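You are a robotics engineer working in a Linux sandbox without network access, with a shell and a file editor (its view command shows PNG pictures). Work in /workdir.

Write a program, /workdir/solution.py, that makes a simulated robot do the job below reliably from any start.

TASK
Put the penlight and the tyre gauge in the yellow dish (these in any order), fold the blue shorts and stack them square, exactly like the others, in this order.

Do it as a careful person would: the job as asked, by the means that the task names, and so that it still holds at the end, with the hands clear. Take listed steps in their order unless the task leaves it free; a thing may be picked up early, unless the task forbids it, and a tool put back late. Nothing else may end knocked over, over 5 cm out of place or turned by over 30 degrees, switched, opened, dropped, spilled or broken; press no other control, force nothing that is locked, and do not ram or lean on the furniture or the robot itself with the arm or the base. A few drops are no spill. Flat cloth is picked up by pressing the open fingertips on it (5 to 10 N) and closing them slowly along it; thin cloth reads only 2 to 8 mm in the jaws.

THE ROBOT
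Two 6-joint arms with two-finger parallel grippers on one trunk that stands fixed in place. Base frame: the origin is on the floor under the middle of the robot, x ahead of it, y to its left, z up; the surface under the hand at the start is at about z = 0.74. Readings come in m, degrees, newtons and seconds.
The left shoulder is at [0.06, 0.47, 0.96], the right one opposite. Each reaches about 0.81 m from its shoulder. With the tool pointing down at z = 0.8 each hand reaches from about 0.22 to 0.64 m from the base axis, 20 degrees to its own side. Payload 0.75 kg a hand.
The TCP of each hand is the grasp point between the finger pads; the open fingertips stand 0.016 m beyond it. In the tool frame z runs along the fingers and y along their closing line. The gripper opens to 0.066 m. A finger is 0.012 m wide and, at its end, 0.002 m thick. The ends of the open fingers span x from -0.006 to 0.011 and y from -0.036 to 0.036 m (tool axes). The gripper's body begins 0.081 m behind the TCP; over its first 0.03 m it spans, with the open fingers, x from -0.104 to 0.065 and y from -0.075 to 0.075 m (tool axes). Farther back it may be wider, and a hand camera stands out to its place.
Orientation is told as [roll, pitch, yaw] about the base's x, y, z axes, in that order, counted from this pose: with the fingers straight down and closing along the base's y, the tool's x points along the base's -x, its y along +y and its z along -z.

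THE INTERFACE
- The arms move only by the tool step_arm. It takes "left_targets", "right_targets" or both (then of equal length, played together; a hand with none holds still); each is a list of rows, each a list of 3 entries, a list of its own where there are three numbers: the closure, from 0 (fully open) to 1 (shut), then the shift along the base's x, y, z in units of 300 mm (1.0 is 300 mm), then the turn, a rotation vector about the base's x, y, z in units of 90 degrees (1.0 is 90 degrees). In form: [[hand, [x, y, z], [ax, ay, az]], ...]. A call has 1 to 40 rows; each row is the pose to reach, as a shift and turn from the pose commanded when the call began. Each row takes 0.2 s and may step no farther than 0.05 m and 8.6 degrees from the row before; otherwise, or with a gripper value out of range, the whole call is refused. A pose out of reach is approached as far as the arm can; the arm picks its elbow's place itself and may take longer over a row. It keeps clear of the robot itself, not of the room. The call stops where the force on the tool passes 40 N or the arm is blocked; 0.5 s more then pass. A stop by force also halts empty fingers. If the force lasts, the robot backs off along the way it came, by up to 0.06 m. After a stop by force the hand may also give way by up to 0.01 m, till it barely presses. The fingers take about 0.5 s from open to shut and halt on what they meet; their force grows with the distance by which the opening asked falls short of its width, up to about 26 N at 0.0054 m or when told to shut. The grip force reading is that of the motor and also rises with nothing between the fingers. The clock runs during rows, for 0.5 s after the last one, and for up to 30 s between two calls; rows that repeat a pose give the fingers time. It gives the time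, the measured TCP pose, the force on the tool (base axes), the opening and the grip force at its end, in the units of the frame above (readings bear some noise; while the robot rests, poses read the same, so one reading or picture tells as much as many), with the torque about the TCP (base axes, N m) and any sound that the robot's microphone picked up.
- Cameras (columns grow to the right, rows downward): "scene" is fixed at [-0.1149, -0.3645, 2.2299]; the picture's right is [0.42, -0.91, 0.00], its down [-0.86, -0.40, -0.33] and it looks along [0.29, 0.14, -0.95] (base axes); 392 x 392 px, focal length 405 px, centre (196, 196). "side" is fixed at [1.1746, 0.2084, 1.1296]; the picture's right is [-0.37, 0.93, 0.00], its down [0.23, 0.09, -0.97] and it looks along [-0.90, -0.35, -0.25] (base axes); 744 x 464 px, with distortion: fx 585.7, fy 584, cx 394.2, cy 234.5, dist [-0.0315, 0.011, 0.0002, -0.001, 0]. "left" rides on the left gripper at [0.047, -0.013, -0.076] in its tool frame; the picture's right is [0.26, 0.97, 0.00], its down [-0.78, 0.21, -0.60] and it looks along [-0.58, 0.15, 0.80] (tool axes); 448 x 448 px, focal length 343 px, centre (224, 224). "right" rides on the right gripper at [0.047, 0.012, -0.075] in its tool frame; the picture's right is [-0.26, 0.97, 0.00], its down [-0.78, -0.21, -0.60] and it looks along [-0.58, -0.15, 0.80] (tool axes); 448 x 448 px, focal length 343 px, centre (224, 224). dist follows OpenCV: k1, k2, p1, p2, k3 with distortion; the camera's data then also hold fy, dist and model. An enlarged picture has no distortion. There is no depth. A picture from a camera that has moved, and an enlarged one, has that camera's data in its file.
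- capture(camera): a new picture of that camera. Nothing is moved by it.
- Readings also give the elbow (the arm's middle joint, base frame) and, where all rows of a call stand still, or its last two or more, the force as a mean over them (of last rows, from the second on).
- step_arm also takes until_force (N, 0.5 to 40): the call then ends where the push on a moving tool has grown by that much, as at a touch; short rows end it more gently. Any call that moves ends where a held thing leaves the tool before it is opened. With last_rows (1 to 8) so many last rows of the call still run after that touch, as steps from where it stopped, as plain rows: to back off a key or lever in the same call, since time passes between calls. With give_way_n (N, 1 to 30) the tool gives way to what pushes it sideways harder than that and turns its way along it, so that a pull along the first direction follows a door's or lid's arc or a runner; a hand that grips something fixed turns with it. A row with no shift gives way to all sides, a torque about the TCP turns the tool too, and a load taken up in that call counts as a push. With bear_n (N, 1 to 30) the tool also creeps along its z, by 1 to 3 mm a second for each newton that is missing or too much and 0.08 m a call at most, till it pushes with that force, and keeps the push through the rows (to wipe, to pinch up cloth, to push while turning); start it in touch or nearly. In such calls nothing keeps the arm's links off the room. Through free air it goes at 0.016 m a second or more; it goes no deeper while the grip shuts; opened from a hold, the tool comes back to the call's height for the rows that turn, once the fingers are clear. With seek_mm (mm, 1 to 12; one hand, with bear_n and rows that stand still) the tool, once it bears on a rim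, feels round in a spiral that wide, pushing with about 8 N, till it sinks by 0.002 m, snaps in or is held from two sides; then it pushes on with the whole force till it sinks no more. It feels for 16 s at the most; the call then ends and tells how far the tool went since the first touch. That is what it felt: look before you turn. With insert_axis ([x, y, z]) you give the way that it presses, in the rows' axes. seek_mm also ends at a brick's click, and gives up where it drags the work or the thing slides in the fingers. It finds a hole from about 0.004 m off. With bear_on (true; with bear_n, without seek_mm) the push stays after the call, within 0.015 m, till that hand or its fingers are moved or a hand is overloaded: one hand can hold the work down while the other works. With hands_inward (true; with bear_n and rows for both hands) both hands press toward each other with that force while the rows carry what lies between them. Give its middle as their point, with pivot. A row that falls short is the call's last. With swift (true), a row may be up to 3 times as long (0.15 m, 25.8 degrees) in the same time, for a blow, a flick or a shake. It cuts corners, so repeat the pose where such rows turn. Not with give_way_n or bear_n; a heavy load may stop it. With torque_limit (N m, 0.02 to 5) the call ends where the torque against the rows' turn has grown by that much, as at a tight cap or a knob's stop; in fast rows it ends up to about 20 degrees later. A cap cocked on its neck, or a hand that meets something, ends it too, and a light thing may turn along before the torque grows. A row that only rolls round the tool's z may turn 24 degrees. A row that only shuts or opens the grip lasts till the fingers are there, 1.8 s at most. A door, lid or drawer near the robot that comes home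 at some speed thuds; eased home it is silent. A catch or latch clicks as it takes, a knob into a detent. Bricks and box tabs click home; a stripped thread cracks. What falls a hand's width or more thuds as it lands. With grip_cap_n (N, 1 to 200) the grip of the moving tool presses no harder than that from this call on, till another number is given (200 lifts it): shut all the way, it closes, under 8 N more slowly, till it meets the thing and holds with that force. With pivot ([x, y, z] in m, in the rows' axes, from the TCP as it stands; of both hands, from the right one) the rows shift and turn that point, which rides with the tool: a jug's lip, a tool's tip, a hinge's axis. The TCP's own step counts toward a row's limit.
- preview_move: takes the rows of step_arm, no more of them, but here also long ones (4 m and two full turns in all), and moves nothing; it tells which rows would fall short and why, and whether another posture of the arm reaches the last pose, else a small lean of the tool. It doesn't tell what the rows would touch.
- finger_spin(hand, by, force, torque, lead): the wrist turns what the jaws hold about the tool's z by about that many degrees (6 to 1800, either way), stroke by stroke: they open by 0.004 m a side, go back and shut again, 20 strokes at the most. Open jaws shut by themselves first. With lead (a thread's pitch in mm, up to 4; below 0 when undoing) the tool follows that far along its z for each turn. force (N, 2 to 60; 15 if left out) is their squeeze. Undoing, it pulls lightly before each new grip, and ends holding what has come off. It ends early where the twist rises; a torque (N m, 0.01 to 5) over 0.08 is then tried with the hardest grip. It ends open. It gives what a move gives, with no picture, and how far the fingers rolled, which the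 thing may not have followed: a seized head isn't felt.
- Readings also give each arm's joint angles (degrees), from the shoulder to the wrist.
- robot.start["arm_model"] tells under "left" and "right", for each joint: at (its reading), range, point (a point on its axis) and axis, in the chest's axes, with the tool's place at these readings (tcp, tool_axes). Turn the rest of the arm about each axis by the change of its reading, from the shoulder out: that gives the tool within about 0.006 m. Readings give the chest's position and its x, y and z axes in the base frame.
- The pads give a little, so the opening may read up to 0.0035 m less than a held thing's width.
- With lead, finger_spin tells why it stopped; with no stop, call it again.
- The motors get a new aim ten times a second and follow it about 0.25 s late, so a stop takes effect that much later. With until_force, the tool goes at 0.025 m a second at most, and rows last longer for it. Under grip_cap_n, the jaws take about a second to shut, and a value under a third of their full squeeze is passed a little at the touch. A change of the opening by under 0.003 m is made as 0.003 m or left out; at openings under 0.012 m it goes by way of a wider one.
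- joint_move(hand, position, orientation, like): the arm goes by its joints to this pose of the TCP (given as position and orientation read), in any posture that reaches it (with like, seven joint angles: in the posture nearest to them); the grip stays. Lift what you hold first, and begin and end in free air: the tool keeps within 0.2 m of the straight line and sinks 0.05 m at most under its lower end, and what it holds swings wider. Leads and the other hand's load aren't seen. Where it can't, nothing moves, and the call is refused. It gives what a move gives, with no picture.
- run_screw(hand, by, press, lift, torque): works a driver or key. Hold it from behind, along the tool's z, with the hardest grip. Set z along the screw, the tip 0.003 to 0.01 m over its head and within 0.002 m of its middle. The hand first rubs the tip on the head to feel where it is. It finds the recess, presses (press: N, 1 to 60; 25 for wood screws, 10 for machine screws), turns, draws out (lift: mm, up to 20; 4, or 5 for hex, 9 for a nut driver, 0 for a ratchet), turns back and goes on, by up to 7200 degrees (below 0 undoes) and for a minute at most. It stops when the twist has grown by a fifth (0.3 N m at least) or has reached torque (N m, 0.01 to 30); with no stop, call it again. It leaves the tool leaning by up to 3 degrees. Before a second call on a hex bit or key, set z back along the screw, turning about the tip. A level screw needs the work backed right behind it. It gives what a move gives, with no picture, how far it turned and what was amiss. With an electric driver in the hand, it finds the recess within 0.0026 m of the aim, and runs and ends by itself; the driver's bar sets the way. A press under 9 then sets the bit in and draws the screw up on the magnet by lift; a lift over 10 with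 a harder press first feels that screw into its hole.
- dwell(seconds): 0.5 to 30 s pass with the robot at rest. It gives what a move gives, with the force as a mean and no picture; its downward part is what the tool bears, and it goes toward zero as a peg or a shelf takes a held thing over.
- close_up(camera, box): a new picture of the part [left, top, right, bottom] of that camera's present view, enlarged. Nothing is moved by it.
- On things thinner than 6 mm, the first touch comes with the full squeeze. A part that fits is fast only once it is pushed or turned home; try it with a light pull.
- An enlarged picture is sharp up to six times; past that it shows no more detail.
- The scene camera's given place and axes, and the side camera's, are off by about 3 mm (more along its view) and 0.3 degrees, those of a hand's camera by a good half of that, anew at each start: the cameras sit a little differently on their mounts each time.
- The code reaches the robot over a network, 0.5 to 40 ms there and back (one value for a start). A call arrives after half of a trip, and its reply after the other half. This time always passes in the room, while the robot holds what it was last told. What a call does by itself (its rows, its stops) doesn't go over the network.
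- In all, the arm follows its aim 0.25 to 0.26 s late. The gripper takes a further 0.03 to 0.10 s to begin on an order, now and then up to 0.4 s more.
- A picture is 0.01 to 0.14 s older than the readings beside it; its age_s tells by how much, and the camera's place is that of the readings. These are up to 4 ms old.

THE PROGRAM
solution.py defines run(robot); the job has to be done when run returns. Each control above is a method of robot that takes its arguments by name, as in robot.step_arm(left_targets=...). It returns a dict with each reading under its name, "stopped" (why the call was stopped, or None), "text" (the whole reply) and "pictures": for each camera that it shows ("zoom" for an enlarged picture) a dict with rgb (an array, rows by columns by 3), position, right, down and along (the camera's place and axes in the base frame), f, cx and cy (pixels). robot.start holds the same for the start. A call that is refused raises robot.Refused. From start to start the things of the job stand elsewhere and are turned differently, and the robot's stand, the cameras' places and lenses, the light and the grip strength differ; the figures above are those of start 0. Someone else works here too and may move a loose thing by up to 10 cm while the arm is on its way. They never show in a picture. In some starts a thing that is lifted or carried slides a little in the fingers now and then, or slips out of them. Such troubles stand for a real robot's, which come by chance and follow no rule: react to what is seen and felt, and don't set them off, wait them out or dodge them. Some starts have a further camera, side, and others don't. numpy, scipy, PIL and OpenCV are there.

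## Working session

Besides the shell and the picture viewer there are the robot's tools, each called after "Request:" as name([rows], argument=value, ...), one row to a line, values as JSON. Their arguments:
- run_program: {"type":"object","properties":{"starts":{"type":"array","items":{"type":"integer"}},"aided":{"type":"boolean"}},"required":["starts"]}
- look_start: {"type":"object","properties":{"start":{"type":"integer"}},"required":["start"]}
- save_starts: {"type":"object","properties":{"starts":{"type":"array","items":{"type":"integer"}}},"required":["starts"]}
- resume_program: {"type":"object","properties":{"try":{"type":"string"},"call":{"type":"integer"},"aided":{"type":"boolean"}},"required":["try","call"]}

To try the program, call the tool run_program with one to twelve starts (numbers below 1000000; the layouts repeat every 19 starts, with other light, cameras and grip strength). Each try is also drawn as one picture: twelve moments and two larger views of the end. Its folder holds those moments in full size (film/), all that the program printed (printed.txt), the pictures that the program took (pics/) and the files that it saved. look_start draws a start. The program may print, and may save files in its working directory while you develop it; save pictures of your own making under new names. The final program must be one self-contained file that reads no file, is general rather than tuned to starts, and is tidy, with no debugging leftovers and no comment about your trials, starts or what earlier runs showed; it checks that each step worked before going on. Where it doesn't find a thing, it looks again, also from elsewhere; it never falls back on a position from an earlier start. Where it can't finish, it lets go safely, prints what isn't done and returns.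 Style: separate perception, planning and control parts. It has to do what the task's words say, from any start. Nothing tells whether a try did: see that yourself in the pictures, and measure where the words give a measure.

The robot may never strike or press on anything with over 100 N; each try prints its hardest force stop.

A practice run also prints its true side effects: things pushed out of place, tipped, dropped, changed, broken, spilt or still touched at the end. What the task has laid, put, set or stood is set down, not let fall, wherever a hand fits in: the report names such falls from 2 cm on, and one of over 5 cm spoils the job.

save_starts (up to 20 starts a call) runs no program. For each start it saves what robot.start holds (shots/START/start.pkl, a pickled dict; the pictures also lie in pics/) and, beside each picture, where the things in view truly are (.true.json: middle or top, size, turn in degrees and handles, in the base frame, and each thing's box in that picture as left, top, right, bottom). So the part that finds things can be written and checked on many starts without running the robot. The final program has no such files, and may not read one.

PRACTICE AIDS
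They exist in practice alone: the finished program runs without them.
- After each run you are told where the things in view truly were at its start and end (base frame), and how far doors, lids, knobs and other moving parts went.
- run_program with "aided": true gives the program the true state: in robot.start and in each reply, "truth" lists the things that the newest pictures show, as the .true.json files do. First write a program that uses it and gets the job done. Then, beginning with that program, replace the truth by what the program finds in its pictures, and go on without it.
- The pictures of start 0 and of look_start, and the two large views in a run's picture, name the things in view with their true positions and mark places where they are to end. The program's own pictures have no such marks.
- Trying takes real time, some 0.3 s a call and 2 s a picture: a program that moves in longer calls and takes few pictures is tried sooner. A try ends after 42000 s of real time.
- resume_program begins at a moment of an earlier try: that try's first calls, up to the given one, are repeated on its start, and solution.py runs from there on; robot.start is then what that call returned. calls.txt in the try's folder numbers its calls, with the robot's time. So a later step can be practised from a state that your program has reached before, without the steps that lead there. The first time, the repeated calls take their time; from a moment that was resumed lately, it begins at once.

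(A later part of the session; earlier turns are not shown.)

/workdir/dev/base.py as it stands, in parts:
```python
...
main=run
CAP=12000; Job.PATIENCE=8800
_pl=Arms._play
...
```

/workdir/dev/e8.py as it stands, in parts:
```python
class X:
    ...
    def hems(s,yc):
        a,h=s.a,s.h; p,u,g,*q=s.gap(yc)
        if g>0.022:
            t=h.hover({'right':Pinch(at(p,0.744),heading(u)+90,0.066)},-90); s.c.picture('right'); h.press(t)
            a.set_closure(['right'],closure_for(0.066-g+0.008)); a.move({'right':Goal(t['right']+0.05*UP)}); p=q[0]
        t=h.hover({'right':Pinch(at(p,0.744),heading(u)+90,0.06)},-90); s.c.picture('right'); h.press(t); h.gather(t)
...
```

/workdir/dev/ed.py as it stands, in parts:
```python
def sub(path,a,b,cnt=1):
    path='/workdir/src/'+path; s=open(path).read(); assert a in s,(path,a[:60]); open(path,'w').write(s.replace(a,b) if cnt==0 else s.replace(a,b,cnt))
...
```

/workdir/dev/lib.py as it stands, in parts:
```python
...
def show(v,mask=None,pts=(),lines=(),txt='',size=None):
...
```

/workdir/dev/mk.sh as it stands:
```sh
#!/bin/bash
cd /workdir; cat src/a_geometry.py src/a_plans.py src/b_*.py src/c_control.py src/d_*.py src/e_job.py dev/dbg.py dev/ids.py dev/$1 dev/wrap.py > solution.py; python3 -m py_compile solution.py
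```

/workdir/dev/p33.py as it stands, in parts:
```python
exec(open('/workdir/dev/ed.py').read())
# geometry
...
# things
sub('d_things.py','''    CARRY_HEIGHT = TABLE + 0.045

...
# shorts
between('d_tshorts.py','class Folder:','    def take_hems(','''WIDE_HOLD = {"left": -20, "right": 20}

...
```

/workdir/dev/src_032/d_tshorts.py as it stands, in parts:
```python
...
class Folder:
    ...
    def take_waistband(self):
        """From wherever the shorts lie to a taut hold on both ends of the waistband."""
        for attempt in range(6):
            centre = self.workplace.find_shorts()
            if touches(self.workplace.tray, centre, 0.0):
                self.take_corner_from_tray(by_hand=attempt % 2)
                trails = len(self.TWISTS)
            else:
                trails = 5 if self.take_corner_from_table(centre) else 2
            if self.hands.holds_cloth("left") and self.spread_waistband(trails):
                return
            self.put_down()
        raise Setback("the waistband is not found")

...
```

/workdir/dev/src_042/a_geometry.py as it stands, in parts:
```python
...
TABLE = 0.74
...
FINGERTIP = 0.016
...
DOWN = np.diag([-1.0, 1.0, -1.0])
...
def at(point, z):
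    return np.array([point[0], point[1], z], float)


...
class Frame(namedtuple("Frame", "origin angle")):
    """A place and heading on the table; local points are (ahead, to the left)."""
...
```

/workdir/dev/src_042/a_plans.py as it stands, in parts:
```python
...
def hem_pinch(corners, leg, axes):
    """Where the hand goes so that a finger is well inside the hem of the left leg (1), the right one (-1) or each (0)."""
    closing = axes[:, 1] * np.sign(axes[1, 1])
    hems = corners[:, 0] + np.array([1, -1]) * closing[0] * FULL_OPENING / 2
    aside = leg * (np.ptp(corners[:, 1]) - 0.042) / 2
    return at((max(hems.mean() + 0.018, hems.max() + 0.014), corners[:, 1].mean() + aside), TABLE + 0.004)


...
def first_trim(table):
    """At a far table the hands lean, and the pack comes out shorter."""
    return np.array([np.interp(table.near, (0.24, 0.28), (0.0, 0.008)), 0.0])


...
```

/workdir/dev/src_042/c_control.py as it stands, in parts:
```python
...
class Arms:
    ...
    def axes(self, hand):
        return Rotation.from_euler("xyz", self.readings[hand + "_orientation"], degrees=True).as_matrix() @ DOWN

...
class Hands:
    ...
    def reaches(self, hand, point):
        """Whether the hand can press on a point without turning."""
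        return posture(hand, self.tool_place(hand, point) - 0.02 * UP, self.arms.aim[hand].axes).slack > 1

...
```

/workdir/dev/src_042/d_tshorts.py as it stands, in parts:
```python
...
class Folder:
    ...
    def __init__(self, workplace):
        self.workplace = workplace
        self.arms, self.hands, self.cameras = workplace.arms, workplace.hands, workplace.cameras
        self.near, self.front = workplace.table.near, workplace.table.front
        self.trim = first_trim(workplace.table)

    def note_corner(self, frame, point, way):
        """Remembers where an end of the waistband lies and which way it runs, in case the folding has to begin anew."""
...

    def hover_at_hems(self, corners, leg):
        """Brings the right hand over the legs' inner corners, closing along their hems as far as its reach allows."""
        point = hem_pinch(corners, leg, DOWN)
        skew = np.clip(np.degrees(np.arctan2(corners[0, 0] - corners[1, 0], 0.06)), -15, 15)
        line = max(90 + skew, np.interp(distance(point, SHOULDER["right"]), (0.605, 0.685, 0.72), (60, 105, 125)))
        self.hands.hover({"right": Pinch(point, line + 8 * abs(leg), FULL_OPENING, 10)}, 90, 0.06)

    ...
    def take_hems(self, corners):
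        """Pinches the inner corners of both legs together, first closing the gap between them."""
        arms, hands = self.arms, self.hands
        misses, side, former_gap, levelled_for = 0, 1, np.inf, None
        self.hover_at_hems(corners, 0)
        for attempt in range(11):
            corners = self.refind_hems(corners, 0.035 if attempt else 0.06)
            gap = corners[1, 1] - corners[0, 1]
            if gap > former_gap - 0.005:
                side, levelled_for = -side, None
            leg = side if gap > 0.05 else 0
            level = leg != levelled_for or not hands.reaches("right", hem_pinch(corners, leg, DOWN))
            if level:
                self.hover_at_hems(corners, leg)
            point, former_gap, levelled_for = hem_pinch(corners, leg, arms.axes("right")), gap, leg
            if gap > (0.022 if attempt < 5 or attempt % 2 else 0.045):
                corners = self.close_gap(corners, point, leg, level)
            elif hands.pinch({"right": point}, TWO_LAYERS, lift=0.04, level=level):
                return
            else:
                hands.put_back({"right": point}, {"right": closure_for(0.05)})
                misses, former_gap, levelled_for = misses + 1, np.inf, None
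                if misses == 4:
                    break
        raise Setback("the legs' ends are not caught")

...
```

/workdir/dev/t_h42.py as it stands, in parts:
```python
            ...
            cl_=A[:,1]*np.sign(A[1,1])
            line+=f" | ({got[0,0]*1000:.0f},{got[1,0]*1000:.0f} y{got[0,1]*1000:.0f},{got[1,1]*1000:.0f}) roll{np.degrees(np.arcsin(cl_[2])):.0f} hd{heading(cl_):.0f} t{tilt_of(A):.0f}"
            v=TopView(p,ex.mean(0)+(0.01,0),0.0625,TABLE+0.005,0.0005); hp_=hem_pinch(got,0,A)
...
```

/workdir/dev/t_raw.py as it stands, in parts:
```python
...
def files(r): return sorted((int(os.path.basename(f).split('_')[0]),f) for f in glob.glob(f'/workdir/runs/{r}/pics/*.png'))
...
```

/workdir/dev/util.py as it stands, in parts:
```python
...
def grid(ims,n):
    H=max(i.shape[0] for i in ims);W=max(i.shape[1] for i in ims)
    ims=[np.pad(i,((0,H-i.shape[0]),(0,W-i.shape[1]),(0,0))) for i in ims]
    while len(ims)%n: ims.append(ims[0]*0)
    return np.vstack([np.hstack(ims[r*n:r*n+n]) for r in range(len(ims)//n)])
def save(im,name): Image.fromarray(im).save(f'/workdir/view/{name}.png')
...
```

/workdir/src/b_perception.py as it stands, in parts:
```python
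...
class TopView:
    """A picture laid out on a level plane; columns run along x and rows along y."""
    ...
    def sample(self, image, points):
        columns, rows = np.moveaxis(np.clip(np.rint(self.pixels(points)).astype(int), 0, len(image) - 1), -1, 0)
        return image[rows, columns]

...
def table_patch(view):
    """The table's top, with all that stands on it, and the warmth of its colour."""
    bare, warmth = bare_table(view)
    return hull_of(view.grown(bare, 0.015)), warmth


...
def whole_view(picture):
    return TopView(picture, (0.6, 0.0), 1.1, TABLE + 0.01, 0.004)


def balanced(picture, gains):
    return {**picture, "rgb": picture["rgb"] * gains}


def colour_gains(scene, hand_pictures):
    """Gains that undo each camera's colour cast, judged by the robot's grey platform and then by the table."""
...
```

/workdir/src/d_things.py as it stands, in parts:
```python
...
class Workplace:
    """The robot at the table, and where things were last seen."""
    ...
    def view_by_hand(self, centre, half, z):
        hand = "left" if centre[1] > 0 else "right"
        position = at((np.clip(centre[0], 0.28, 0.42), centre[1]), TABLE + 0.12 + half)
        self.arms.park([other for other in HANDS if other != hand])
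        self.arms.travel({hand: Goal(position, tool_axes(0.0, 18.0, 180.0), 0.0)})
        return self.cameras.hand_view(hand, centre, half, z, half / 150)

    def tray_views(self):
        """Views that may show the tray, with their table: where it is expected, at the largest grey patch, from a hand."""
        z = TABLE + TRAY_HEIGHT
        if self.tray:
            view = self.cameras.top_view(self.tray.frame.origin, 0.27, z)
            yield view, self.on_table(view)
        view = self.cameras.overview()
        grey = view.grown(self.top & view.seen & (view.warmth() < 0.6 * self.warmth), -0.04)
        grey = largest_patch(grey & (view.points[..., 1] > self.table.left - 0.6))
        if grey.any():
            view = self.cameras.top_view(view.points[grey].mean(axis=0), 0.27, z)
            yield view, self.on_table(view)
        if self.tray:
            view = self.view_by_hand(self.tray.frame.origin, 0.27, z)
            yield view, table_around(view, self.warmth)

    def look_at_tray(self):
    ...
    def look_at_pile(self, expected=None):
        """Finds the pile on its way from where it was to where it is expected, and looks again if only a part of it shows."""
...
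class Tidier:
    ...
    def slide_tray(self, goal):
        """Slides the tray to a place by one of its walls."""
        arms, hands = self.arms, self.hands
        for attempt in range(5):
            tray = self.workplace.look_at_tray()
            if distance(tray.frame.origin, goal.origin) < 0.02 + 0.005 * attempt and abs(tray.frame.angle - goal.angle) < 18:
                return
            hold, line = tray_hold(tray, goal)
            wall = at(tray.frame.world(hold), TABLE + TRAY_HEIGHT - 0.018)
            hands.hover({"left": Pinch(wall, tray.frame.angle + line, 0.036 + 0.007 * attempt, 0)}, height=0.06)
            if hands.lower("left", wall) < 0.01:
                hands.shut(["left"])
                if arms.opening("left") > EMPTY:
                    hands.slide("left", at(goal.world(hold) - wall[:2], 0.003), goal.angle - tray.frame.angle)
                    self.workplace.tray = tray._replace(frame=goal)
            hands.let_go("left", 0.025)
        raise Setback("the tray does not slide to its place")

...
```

View /workdir/view/a.png

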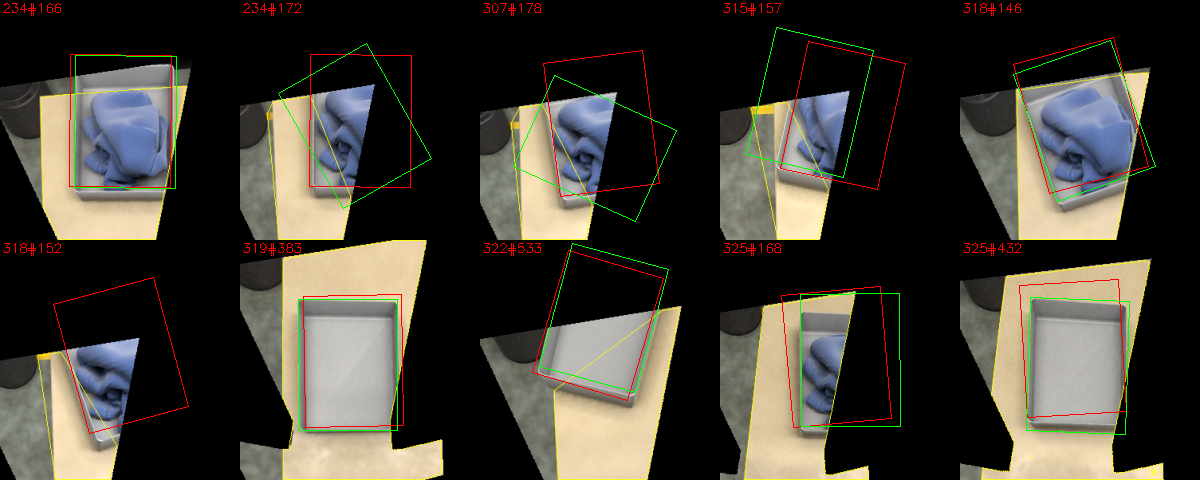

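```bash
cd /workdir; sed -i 's/ t{tilt_of(A):.0f}"/ lean{np.degrees(np.arcsin(A[0,2])):.0f} tx{A[0,0]:.1f}"/' dev/t_h42.py; python3 dev/t_h42.py '040_start*' | cut -c1-200;  python3 dev/t_h42.py '042_start3[12][567]' | cut -c1-200; python3 dev/t_raw.py 240 6 042_start322:140:215
```

```text
248#268 | (285,272 y66,88) roll-1 hd94 lean20 tx-0.9 | (289,279 y69,69) roll-2 hd103 lean15 tx-0.9  strip 0.02
248#395 | (284,279 y50,82) roll-2 hd92 lean11 tx-1.0 | (288,276 y63,63) roll-3 hd95 lean12 tx-1.0  strip 0.0078
252#267 | (286,276 y62,82) roll-2 hd95 lean7 tx-1.0  strip 0.0044
252#542 | (307,305 y49,70) roll-2 hd96 lean7 tx-1.0  strip 0.0059
255#270 | (382,380 y6,32) roll-2 hd92 lean23 tx-0.9 | (384,378 y14,14) roll-4 hd92 lean11 tx-1.0  strip 0.0067
255#488 | (404,401 y-10,16) roll-1 hd92 lean19 tx-0.9 | (404,411 y2,2) roll-6 hd93 lean11 tx-1.0  strip 0.0057
260#250 | (369,368 y37,56) roll-1 hd99 lean27 tx-0.9 | (367,356 y22,22) roll-0 hd92 lean23 tx-0.9  strip 0.02
260#386 | (349,348 y23,47) roll-2 hd92 lean19 tx-0.9 | (353,346 y33,33) roll-3 hd92 lean11 tx-1.0  strip 0.0069
260#529 | (355,350 y23,49) roll-2 hd92 lean23 tx-0.9 | (359,353 y33,33) roll-2 hd95 lean11 tx-1.0  strip 0.0059
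270#269 | (296,299 y37,57) roll-1 hd90 lean12 tx-1.0  strip 0.0043
270#428 | (311,314 y32,68) roll-1 hd90 lean19 tx-0.9 | (315,310 y46,46) roll-5 hd87 lean11 tx-1.0 | (312,319 y51,51) roll-5 hd87 lean11 tx-1.0  strip 0.005
274#267 | (357,348 y70,91) roll-2 hd102 lean35 tx-0.8  strip 0.0087
274#437 | (374,369 y52,79) roll-2 hd102 lean35 tx-0.8 | (381,376 y58,78) roll-6 hd101 lean28 tx-0.9 | (376,381 y64,64) roll-6 hd101 lean27 tx-0.9  strip 0.0098
279#302 | (356,352 y27,51) roll-3 hd94 lean19 tx-0.9 | (356,350 y32,32) roll-4 hd93 lean16 tx-1.0 | (360,349 y28,28) roll-3 hd93 lean15 tx-1.0 | (364,343 y8,8) roll-1 hd102 lean11 tx-1.0  strip 0.0229
279#460 | (376,372 y46,80) roll-2 hd104 lean30 tx-0.8 | (376,378 y58,74) roll-3 hd99 lean27 tx-0.9  strip 0.0057
280#244 | (303,305 y54,74) roll-2 hd98 lean11 tx-1.0  strip 0.0037
287#315 | (369,364 y76,102) roll-2 hd97 lean32 tx-0.8 | (371,359 y90,90) roll-4 hd104 lean35 tx-0.8  strip 0.0045
293#309 | (351,348 y-10,17) roll-4 hd92 lean7 tx-1.0 | (349,343 y-4,-4) roll-7 hd93 lean-1 tx-1.0  strip 0.0036
293#467 | (399,393 y25,48) roll-4 hd98 lean27 tx-0.9 | (393,399 y27,27) roll-5 hd95 lean23 tx-0.9  strip 0.0048
293#624 | (411,397 y-16,8) roll-3 hd101 lean15 tx-0.9 | (409,400 y-8,-1) roll-6 hd102 lean8 tx-1.0  strip 0.0056
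298#254 | (355,359 y5,26) roll-1 hd90 lean11 tx-1.0  strip 0.0042
315#343 | (305,308 y28,50) roll-4 hd96 lean8 tx-1.0  strip 0.0058
316#276 | (286,276 y74,88) roll-3 hd93 lean20 tx-0.9  strip 0.0043
316#426 | (286,279 y65,80) roll-4 hd93 lean16 tx-1.0  strip 0.0043
317#533 | (360,362 y20,41) roll-2 hd96 lean19 tx-0.9 | (364,356 y27,27) roll-3 hd89 lean15 tx-1.0 | (368,356 y26,26) roll-2 hd98 lean11 tx-1.0  strip 0.0066
317#719 | (361,362 y18,34) roll-1 hd98 lean15 tx-1.0 | (367,366 y26,32) roll-3 hd89 lean11 tx-1.0  strip 0.0095
317#892 | (367,368 y31,47) roll-2 hd92 lean27 tx-0.9 | (376,363 y45,45) roll-3 hd88 lean23 tx-0.9 | (378,365 y52,52) roll-0 hd103 lean18 tx-0.9  strip 0.0059
325#279 | (357,355 y41,57) roll-2 hd94 lean23 tx-0.9  strip 0.0045
326#259 | (294,291 y55,69) roll-2 hd96 lean11 tx-1.0 | (298,277 y58,58) roll-3 hd93 lean12 tx-1.0 | (294,276 y58,58) roll-3 hd105 lean7 tx-1.0  strip 0.0041
```

```bash
cd /workdir; for d in dev/src_03* dev/src_04*; do echo $d; grep -h -A7 "^def hem_pinch" $d/*.py | grep -E "return|inset"; done
```

```text
dev/src_031
dev/src_032
dev/src_033
dev/src_034
dev/src_035
dev/src_036
dev/src_037
dev/src_038
    return at((max(hems.mean() + 0.018, hems.max() + 0.014), corners[:, 1].mean() + aside), TABLE + 0.004)
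dev/src_039
    return at((max(hems.mean() + 0.018, hems.max() + 0.014), corners[:, 1].mean() + aside), TABLE + 0.004)
dev/src_040
    return at((max(hems.mean() + 0.018, hems.max() + 0.014), corners[:, 1].mean() + aside), TABLE + 0.004)
dev/src_041
    return at((max(hems.mean() + 0.018, hems.max() + 0.014), corners[:, 1].mean() + aside), TABLE + 0.004)
dev/src_042
    return at((max(hems.mean() + 0.018, hems.max() + 0.014), corners[:, 1].mean() + aside), TABLE + 0.004)
```

View /workdir/view/a.png

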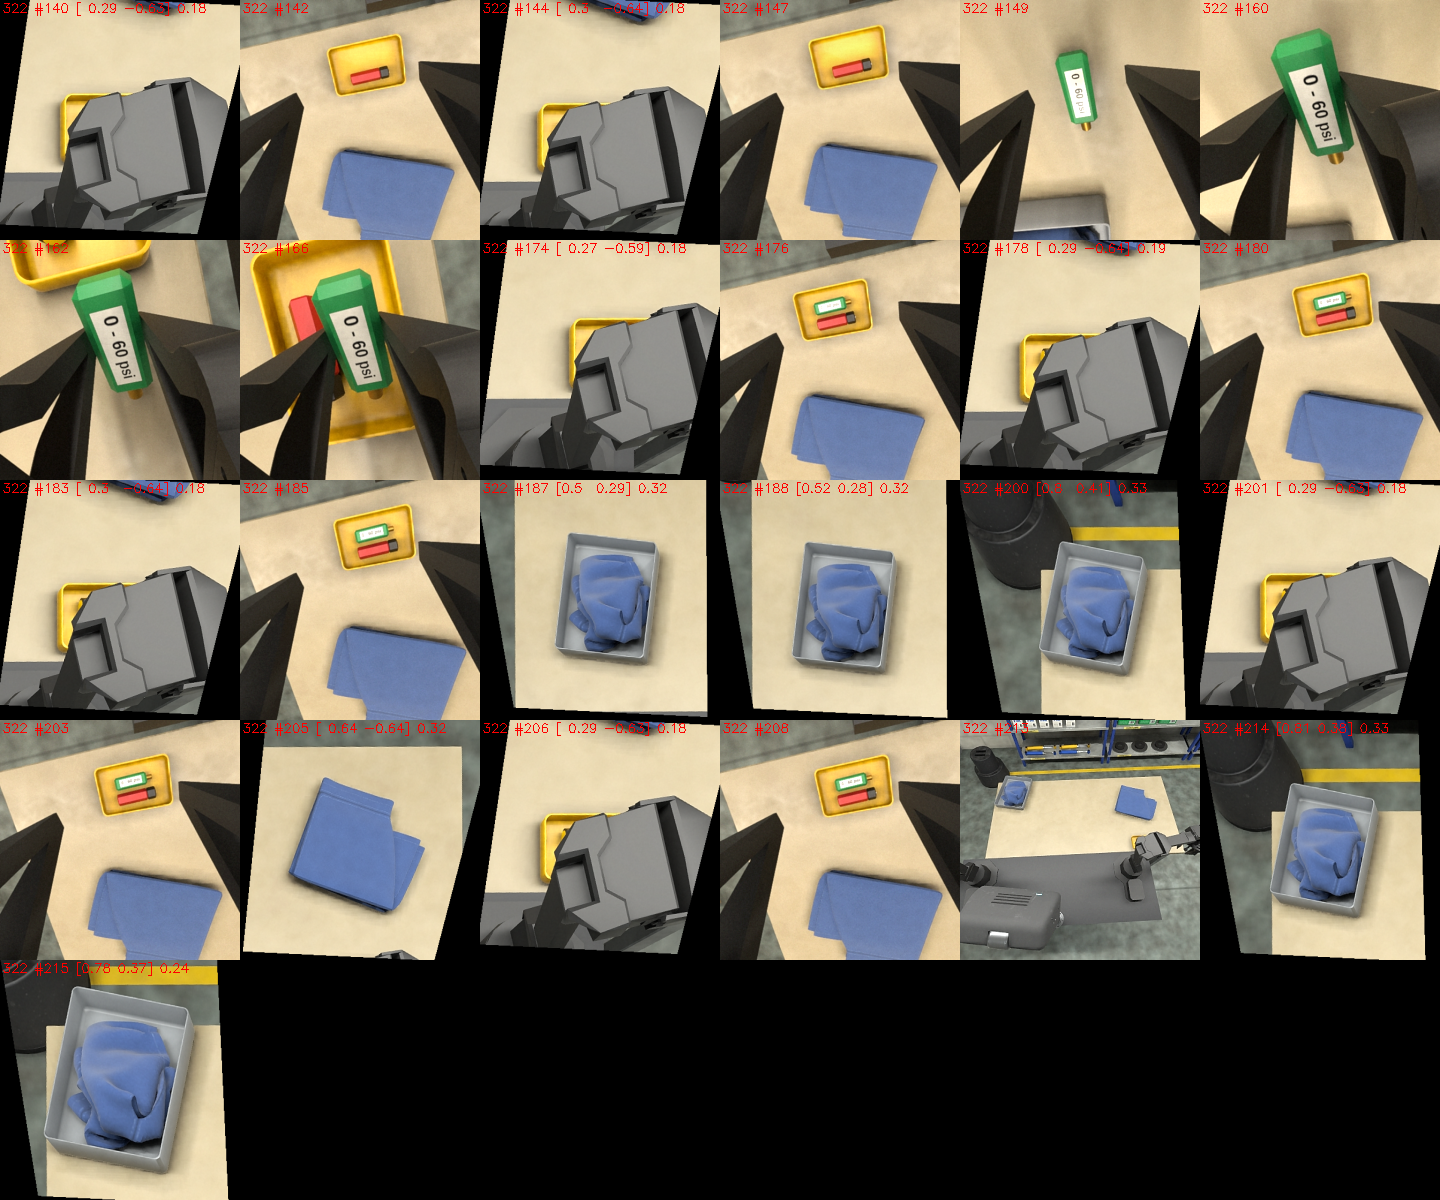

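```bash
cd /workdir; cat > dev/t_tm.py <<'E'
src=open('/workdir/dev/t_raw.py').read().split("if __name__")[0]; exec(src)
ims=[]; S=200
for n,f in files(sys.argv[1]):
    if int(sys.argv[2])<=n<=int(sys.argv[3]) and ('zoom' in f or 'scene' in f):
        v=TopView(pic(f),(0.65,0.25),0.33,TABLE+0.04,0.003)
        if v.sample(v.seen,(0.66,0.27)): ims.append(show(v,pts=[(0.6,0.3),(0.7,0.3)],txt=f'#{n}',size=S))
save(grid(ims,7),'a')
E
python3 dev/t_tm.py 042_start322 200 900; python3 - <<'E'
import re,glob
for d in sorted(glob.glob('/workdir/runs/04[01]_start*')):
    L=[l for l in open(d+'/log.txt') if 'find_tray' in l]
    print(d[-3:],*[m[1]+' '+m[2]+';' for l in L[2:] if (m:=re.search(r'F\(\[(.*?)\] (\S+)\)',l))])
E
```

```text
234 0.483 0.272 1.1; 0.755 0.407 -1.7;
248 0.544 0.514 -3.2; 0.542 0.543 -3.0; 0.542 0.542 -2.8; 0.542 0.548 -3.7; 0.544 0.524 -2.7;
252 0.493 0.465 1.2; 0.483 0.53  -2.1; 0.483 0.53  -2.1;
255 0.649 0.489 -1.0; 0.645 0.549 -1.6; 0.645 0.549 -1.4;
260 0.646 0.483 -5.7; 0.662 0.552 -7.3; 0.662 0.553 -7.2;
270 0.609 0.465 10.5; 0.611 0.556 11.9; 0.612 0.556 11.9;
274 0.642 0.482 -1.4; 0.638 0.537 -2.3; 0.638 0.537 -2.5;
279 0.648 0.477 -5.2; 0.643 0.549 -6.9; 0.643 0.549 -7.0;
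280 0.493 0.213 19.3; 0.76  0.396 17.8; 0.76  0.398 17.8; 0.784 0.401 18.7; 0.493 0.207 17.7;
287 0.663 0.413 -1.5; 0.674 0.536 5.2; 0.674 0.536 5.2;
293 0.646 0.488 -1.2; 0.642 0.546 -1.9; 0.642 0.546 -1.8;
298 0.646 0.484 -5.1; 0.662 0.554 -6.7; 0.662 0.554 -6.7; 0.664 0.562 -7.8; 0.646 0.505 -6.0;
234 0.483 0.272 1.1; 0.753 0.408 -1.8; 0.753 0.408 -2.4; 0.753 0.419 -4.2; 0.48  0.261 -1.9;
304 0.548 0.11  -0.9; 0.752 0.334 -2.7; 0.752 0.334 -2.7; 0.753 0.337 -3.1; 0.558 0.113 -0.9;
305 0.537 0.514 -3.5; 0.537 0.554 -4.3; 0.537 0.556 -4.5; 0.537 0.563 -4.8; 0.537 0.527 -3.0;
306 0.663 0.421 -1.8; 0.694 0.544 4.9; 0.694 0.544 4.9; 0.693 0.556 3.5; 0.683 0.444 8.0; 0.652 0.446 7.0;
307 0.506 0.261 10.3; 0.75  0.426 7.5; 0.75  0.426 7.6; 0.749 0.434 5.5; 0.505 0.254 8.7;
308 0.614 0.472 10.5; 0.615 0.57  12.9; 0.615 0.57  12.9; 0.614 0.578 12.5; 0.62  0.484 12.6;
309 0.485 0.475 1.0; 0.474 0.545 -2.4; 0.474 0.545 -2.5;
310 0.49  0.268 0.7; 0.758 0.392 -3.1; 0.759 0.392 -2.8; 0.757 0.405 -4.7; 0.504 0.261 -3.0;
311 0.62 0.3  -12.0; 0.774 0.419 -16.2; 0.774 0.42  -16.1; 0.775 0.431 -17.9; 0.619 0.301 -13.7;
312 0.652 0.483 -1.4; 0.65 0.54 -2.0; 0.65  0.539 -2.0; 0.651 0.546 -2.6; 0.647 0.489 -2.3;
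313 0.495 0.478 -9.0; 0.485 0.553 -12.1; 0.486 0.553 -12.4; 0.486 0.554 -12.5; 0.486 0.484 -12.7;
314 0.577 0.357 -7.2; 0.766 0.422 -5.2; 0.766 0.422 -5.2; 0.771 0.435 -8.0; 0.57  0.372 -4.0;
```

View /workdir/view/a.png

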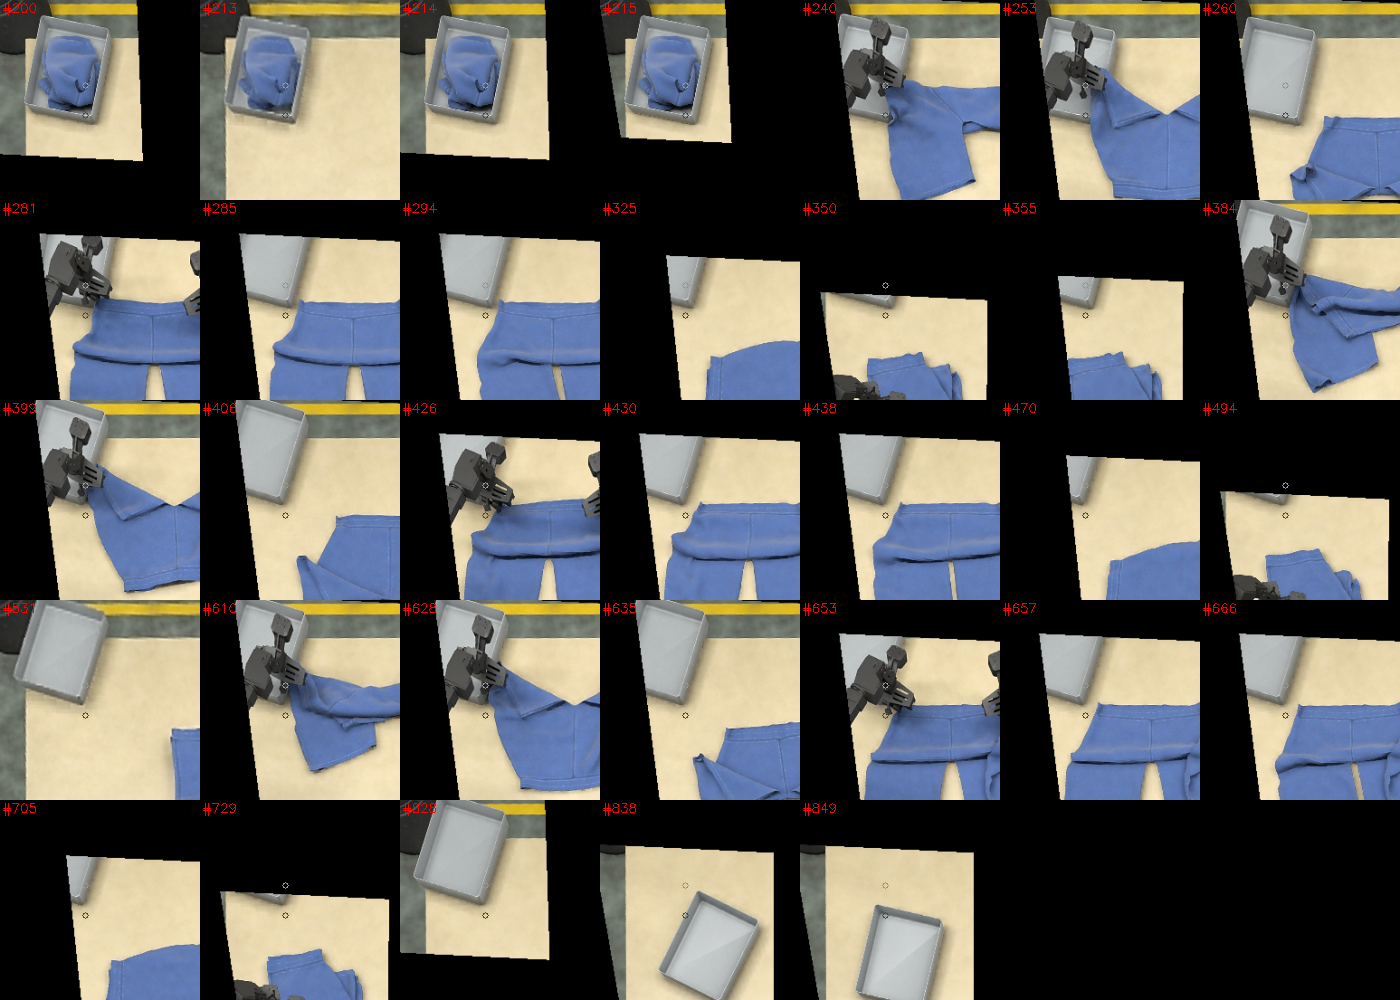

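```bash
cd /workdir; python3 dev/t_tm.py 042_start323 150 400; python3 - <<'E'
import re,glob
for d in sorted(glob.glob('/workdir/runs/03[4-9]_start*')+glob.glob('/workdir/runs/04[01]_start*')):
    s=int(d.split('start')[1])
    if s%19 not in (0,18,17,14): continue
    T=open(d+'/log.txt').read().split('\n'); L=[l for l in T if 'find_tray' in l]
    print(d[-12:],s%19,*[m[1]+' '+m[2]+';' for l in L[2:] if (m:=re.search(r'F\(\[(.*?)\] (\S+)\)',l))], L[0][-14:])
    print('     ',[re.search(r'l (\[.*?\])',l)[1] for l in T if 'lay<lay_flat' in l][1:2])
E
```

```text
034_start171 0 0.544 0.111 -1.0; 0.665 0.335 -2.4; 0.665 0.335 -2.7; ) 0.290x0.223)
      ['[0.655 0.241 0.783]']
034_start188 17 0.565 0.234 2.1; 0.745 0.416 4.9; 0.745 0.417 5.0; ) 0.291x0.225)
      ['[0.65  0.242 0.775]']
034_start189 18 0.495 0.259 -7.2; 0.708 0.352 -12.7; 0.708 0.351 -12.1; ) 0.290x0.216)
      ['[0.662 0.259 0.786]']
035_start190 0 0.539 0.113 -1.6; 0.657 0.334 -3.1; 0.658 0.335 -3.3; ) 0.289x0.222)
      ['[0.665 0.259 0.777]']
035_start207 17 0.561 0.225 2.1; 0.73  0.399 3.1; 0.73  0.399 3.1; ) 0.287x0.224)
      ['[0.661 0.257 0.775]']
036_start209 0 ) 0.375x0.201)
      []
036_start227 18 0.483 0.276 -6.4; 0.723 0.366 -11.2; 0.724 0.366 -10.8; 0.717 0.339 -11.9; 0.48  0.279 -9.7; ) 0.290x0.224)
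      ['[0.667 0.254 0.786]']
037_start228 0 0.544 0.113 -1.4; 0.653 0.338 -2.8; 0.653 0.338 -2.8; ) 0.287x0.225)
      ['[0.641 0.257 0.783]']
037_start242 14 0.502 0.206 19.0; 0.675 0.38  16.4; 0.675 0.38  16.6; ) 0.292x0.231)
      ['[0.637 0.256 0.77 ]']
037_start245 17 0.557 0.224 2.1; 0.728 0.412 4.2; 0.728 0.412 4.2; ) 0.290x0.228)
      ['[0.633 0.254 0.774]']
037_start246 18 0.483 0.267 -5.8; 0.71  0.355 -11.4; 0.71  0.355 -11.7; ) 0.296x0.225)
      ['[0.645 0.252 0.786]']
038_start247 0 0.556 0.088 6.7; 0.656 0.351 4.8; 0.656 0.351 4.9; ) 0.288x0.226)
      []
038_start265 18 0.48  0.265 -5.6; 0.711 0.352 -11.6; 0.711 0.352 -11.4; 0.773 0.373 -15.5; 0.477 0.269 -9.5; ) 0.291x0.225)
      ['[0.648 0.249 0.804]']
039_start266 0 0.539 0.111 -1.3; 0.753 0.334 -4.5; 0.753 0.334 -4.4; 0.813 0.353 3.1; 0.511 0.161 17.8; 0.536 0.118 -1.0; ) 0.299x0.228)
      ['[0.64  0.262 0.778]']
039_start280 14 0.493 0.213 19.3; 0.764 0.4   17.6; 0.766 0.4   17.9; 0.773 0.445 8.7; 0.497 0.202 16.3; ) 0.292x0.232)
      ['[0.636 0.249 0.778]']
039_start284 18 0.477 0.28  -6.0; 0.766 0.37  -10.3; 0.766 0.37  -10.2; 0.824 0.375 -16.5; 0.499 0.217 -28.7; 0.471 0.279 -12.3; ) 0.293x0.227)
      ['[0.646 0.255 0.804]']
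040_start280 14 0.493 0.213 19.3; 0.76  0.396 17.8; 0.76  0.398 17.8; 0.784 0.401 18.7; 0.493 0.207 17.7; ) 0.292x0.232)
      ['[0.636 0.255 0.776]']
041_start304 0 0.548 0.11  -0.9; 0.752 0.334 -2.7; 0.752 0.334 -2.7; 0.753 0.337 -3.1; 0.558 0.113 -0.9; ) 0.291x0.222)
      ['[0.64  0.253 0.785]']
```

View /workdir/view/a.png

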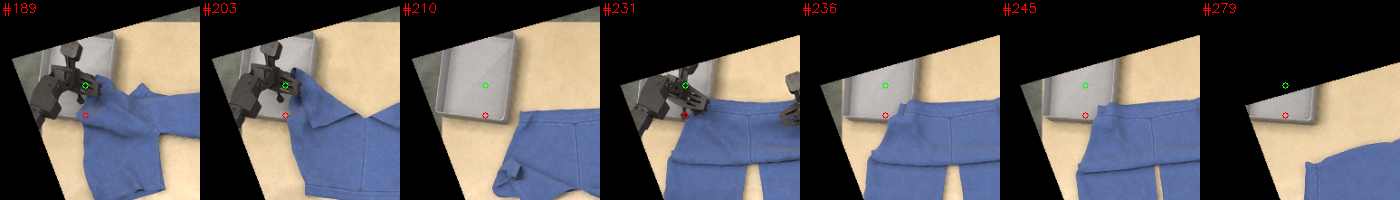

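```bash
cd /workdir; python3 - <<'E'
exec(open('/workdir/dev/ed.py').read())
sub('d_things.py','view = self.view_by_hand(self.tray.frame.origin, 0.27, z)','view = self.view_by_hand(self.tray.frame.origin, 0.23, z)')
sub('d_things.py','''        for attempt in range(5):
            tray = self.workplace.look_at_tray()''','''        for attempt in range(6):
            tray = self.workplace.look_at_tray()''')
sub('a_plans.py','''    return at((max(hems.mean() + 0.018, hems.max() + 0.014), corners[:, 1].mean() + aside), TABLE + 0.004)''',
'''    # Fingers that lean bear on the cloth behind their tips.
    ahead = max(hems.mean() + 0.018, hems.max() + 0.014) + FINGERTIP * max(axes[0, 2], 0)
    return at((ahead, corners[:, 1].mean() + aside), TABLE + 0.004)''')
sub('d_tshorts.py','''        self.trim = first_trim(workplace.table)
''','''        self.trim = first_trim(workplace.table)
        self.hem_depth = 0.0
''')
sub('d_tshorts.py','''        """Pinches the inner corners of both legs together, first closing the gap between them."""''','''        """Pinches the inner corners of both legs together, first closing the gap between them; after a miss, deeper."""''')
sub('d_tshorts.py','''            leg = side if gap > 0.05 else 0
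            level = leg != levelled_for or not hands.reaches("right", hem_pinch(corners, leg, DOWN))
            if level:
                self.hover_at_hems(corners, leg)
            point, former_gap, levelled_for = hem_pinch(corners, leg, arms.axes("right")), gap, leg
''','''            leg, aims = side if gap > 0.05 else 0, corners + (self.hem_depth, 0)
            level = leg != levelled_for or not hands.reaches("right", hem_pinch(aims, leg, arms.axes("right")))
            if level:
                self.hover_at_hems(aims, leg, arms.axes("right"))
            point, former_gap, levelled_for = hem_pinch(aims, leg, arms.axes("right")), gap, leg
''')
sub('d_tshorts.py','''                misses, former_gap, levelled_for = misses + 1, np.inf, None
''','''                misses, former_gap, levelled_for = misses + 1, np.inf, None
                self.hem_depth = min(self.hem_depth + 0.004, 0.008)
''')
sub('d_tshorts.py','''    def hover_at_hems(self, corners, leg):''','''    def hover_at_hems(self, corners, leg, axes):''')
sub('d_tshorts.py','''        point = hem_pinch(corners, leg, DOWN)
''','''        point = hem_pinch(corners, leg, axes)
''')
sub('d_tshorts.py','''        self.hover_at_hems(corners, 0)
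''','''        self.hover_at_hems(corners, 0, DOWN)
''')
E
grep -n "hem_pinch\|hover_at_hems" src/*.py
cat > dev/t_lp.py <<'E'
# replays look_at_pile on the recorded pictures of 325
src=open('/workdir/dev/t_raw.py').read().split("if __name__")[0]; exec(src)
for f in ('c_control','d_things'): exec(open(f'/workdir/src/{f}.py').read())
from types import SimpleNamespace as N
F=dict(files('042_start325')); sc=pic([f for n,f in files('042_start325') if 'scene' in f and n>0][0]); g=colour_gains(sc,{})['scene']
w=Workplace.__new__(Workplace); w.survey=whole_view(balanced(sc,g)); w.top,w.warmth=table_patch(w.survey); w.arms=N(park=lambda:0)
def cams(*ns):
    def tv(c,half,z,cell=0.002):
        V=[TopView(balanced(pic(F[n]),g),c,half,z,cell) for n in ns]; v=V[0]; print('   look at',np.round(c,3))
        return v
    return N(top_view=tv)
w.pile=Frame(np.array([0.55,-0.3]),0.0); w.cameras=cams(333); print(w.look_at_pile())
w.cameras=cams(343)
try: print(w.look_at_pile(Frame(np.array([0.32,-0.005]),12.0)))
except Setback as e: print(e)
E
python3 dev/t_lp.py; sed -i 's/CAP=12000; Job.PATIENCE=8800/CAP=3900; Job.PATIENCE=1900/' dev/base.py; dev/mk.sh base.py && (FK=/tmp/fk python3 dev/ft26.py 0 1 2 3 4 5 6 7 8 9 & FK=/tmp/fk2 python3 dev/ft26.py 10 11 12 13 14 15 16 17 18; wait)
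```

```text
src/a_plans.py:162:def hem_pinch(corners, leg, axes):
src/d_tshorts.py:301:    def hover_at_hems(self, corners, leg, axes):
src/d_tshorts.py:303:        point = hem_pinch(corners, leg, axes)
src/d_tshorts.py:320:        self.hover_at_hems(corners, 0, DOWN)
src/d_tshorts.py:327:            level = leg != levelled_for or not hands.reaches("right", hem_pinch(aims, leg, arms.axes("right")))
src/d_tshorts.py:329:                self.hover_at_hems(aims, leg, arms.axes("right"))
src/d_tshorts.py:330:            point, former_gap, levelled_for = hem_pinch(aims, leg, arms.axes("right")), gap, leg
   look at [ 0.69  -0.442]
Frame(origin=array([ 0.554, -0.314]), angle=np.float64(-4.937670685786031))
   look at [ 0.486 -0.115]
   look at [ 0.681 -0.468]
Frame(origin=array([ 0.562, -0.248]), angle=np.float64(-5.1071609249016205))
0 726 [ 0.24  0.47 -0.93  0.26] [] {'relay': array([ 0.33, -0.02]), 'flatyaw': 134, 'stripyaw': 0, 'packyaw': 0}
10 773 [ 0.28  0.61 -0.82  0.31] [] {'relay': array([ 0.37, -0.02]), 'flatyaw': 10, 'stripyaw': 0, 'packyaw': 0}
1 784 [ 0.19  0.82 -0.6   0.26] [] {'relay': array([ 0.32, -0.02]), 'flatyaw': 10, 'stripyaw': 0, 'packyaw': 0}
11 780 [ 0.18  0.55 -0.86  0.26] [] {'relay': array([ 0.32, -0.02]), 'flatyaw': 10, 'stripyaw': 0, 'packyaw': 0}
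2 779 [ 0.33  0.77 -0.56  0.36] [] {'relay': array([ 0.42, -0.02]), 'flatyaw': 10, 'stripyaw': 0, 'packyaw': 0}
12 775 [ 0.23  0.66 -0.77  0.26] [] {'relay': array([ 0.32, -0.02]), 'flatyaw': 10, 'stripyaw': 0, 'packyaw': 0}
3 765 [ 0.18  0.6  -0.82  0.26] [] {'relay': array([ 0.32, -0.02]), 'flatyaw': 10, 'stripyaw': 0, 'packyaw': 0}
13 777 [ 0.33  0.76 -0.66  0.35] [] {'relay': array([ 0.42, -0.02]), 'flatyaw': 10, 'stripyaw': 0, 'packyaw': 0}
4 764 [ 0.28  0.71 -0.72  0.31] [] {'relay': array([ 0.37, -0.02]), 'flatyaw': 10, 'stripyaw': 0, 'packyaw': 0}
14 753 [ 0.23  0.56 -0.86  0.26] [] {'relay': array([ 0.32, -0.02]), 'flatyaw': 134, 'stripyaw': 0, 'packyaw': 0}
15 776 [ 0.28  0.72 -0.71  0.31] [] {'relay': array([ 0.37, -0.02]), 'flatyaw': 10, 'stripyaw': 0, 'packyaw': 0}
5 786 [ 0.18  0.72 -0.68  0.26] [] {'relay': array([ 0.32, -0.02]), 'flatyaw': 10, 'stripyaw': 0, 'packyaw': 0}
6 743 [ 0.18  0.6  -0.82  0.26] [] {'relay': array([ 0.32, -0.02]), 'flatyaw': 134, 'stripyaw': 0, 'packyaw': 0}
16 774 [ 0.25  0.66 -0.77  0.27] [] {'relay': array([ 0.34, -0.02]), 'flatyaw': 10, 'stripyaw': 0, 'packyaw': 0}
7 768 [ 0.28  0.62 -0.82  0.31] [] {'relay': array([ 0.37, -0.02]), 'flatyaw': 10, 'stripyaw': 0, 'packyaw': 0}
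17 768 [ 0.23  0.56 -0.81  0.26] [] {'relay': array([ 0.32, -0.02]), 'flatyaw': 134, 'stripyaw': 0, 'packyaw': 0}
8 773 [ 0.33  0.76 -0.66  0.36] [] {'relay': array([ 0.42, -0.02]), 'flatyaw': 10, 'stripyaw': 0, 'packyaw': 0}
18 730 [ 0.18  0.5  -0.92  0.26] [] {'relay': array([ 0.32, -0.02]), 'flatyaw': 134, 'stripyaw': 0, 'packyaw': 0}
9 776 [ 0.18  0.7  -0.72  0.26] [] {'relay': array([ 0.32, -0.02]), 'flatyaw': 10, 'stripyaw': 0, 'packyaw': 0}
```

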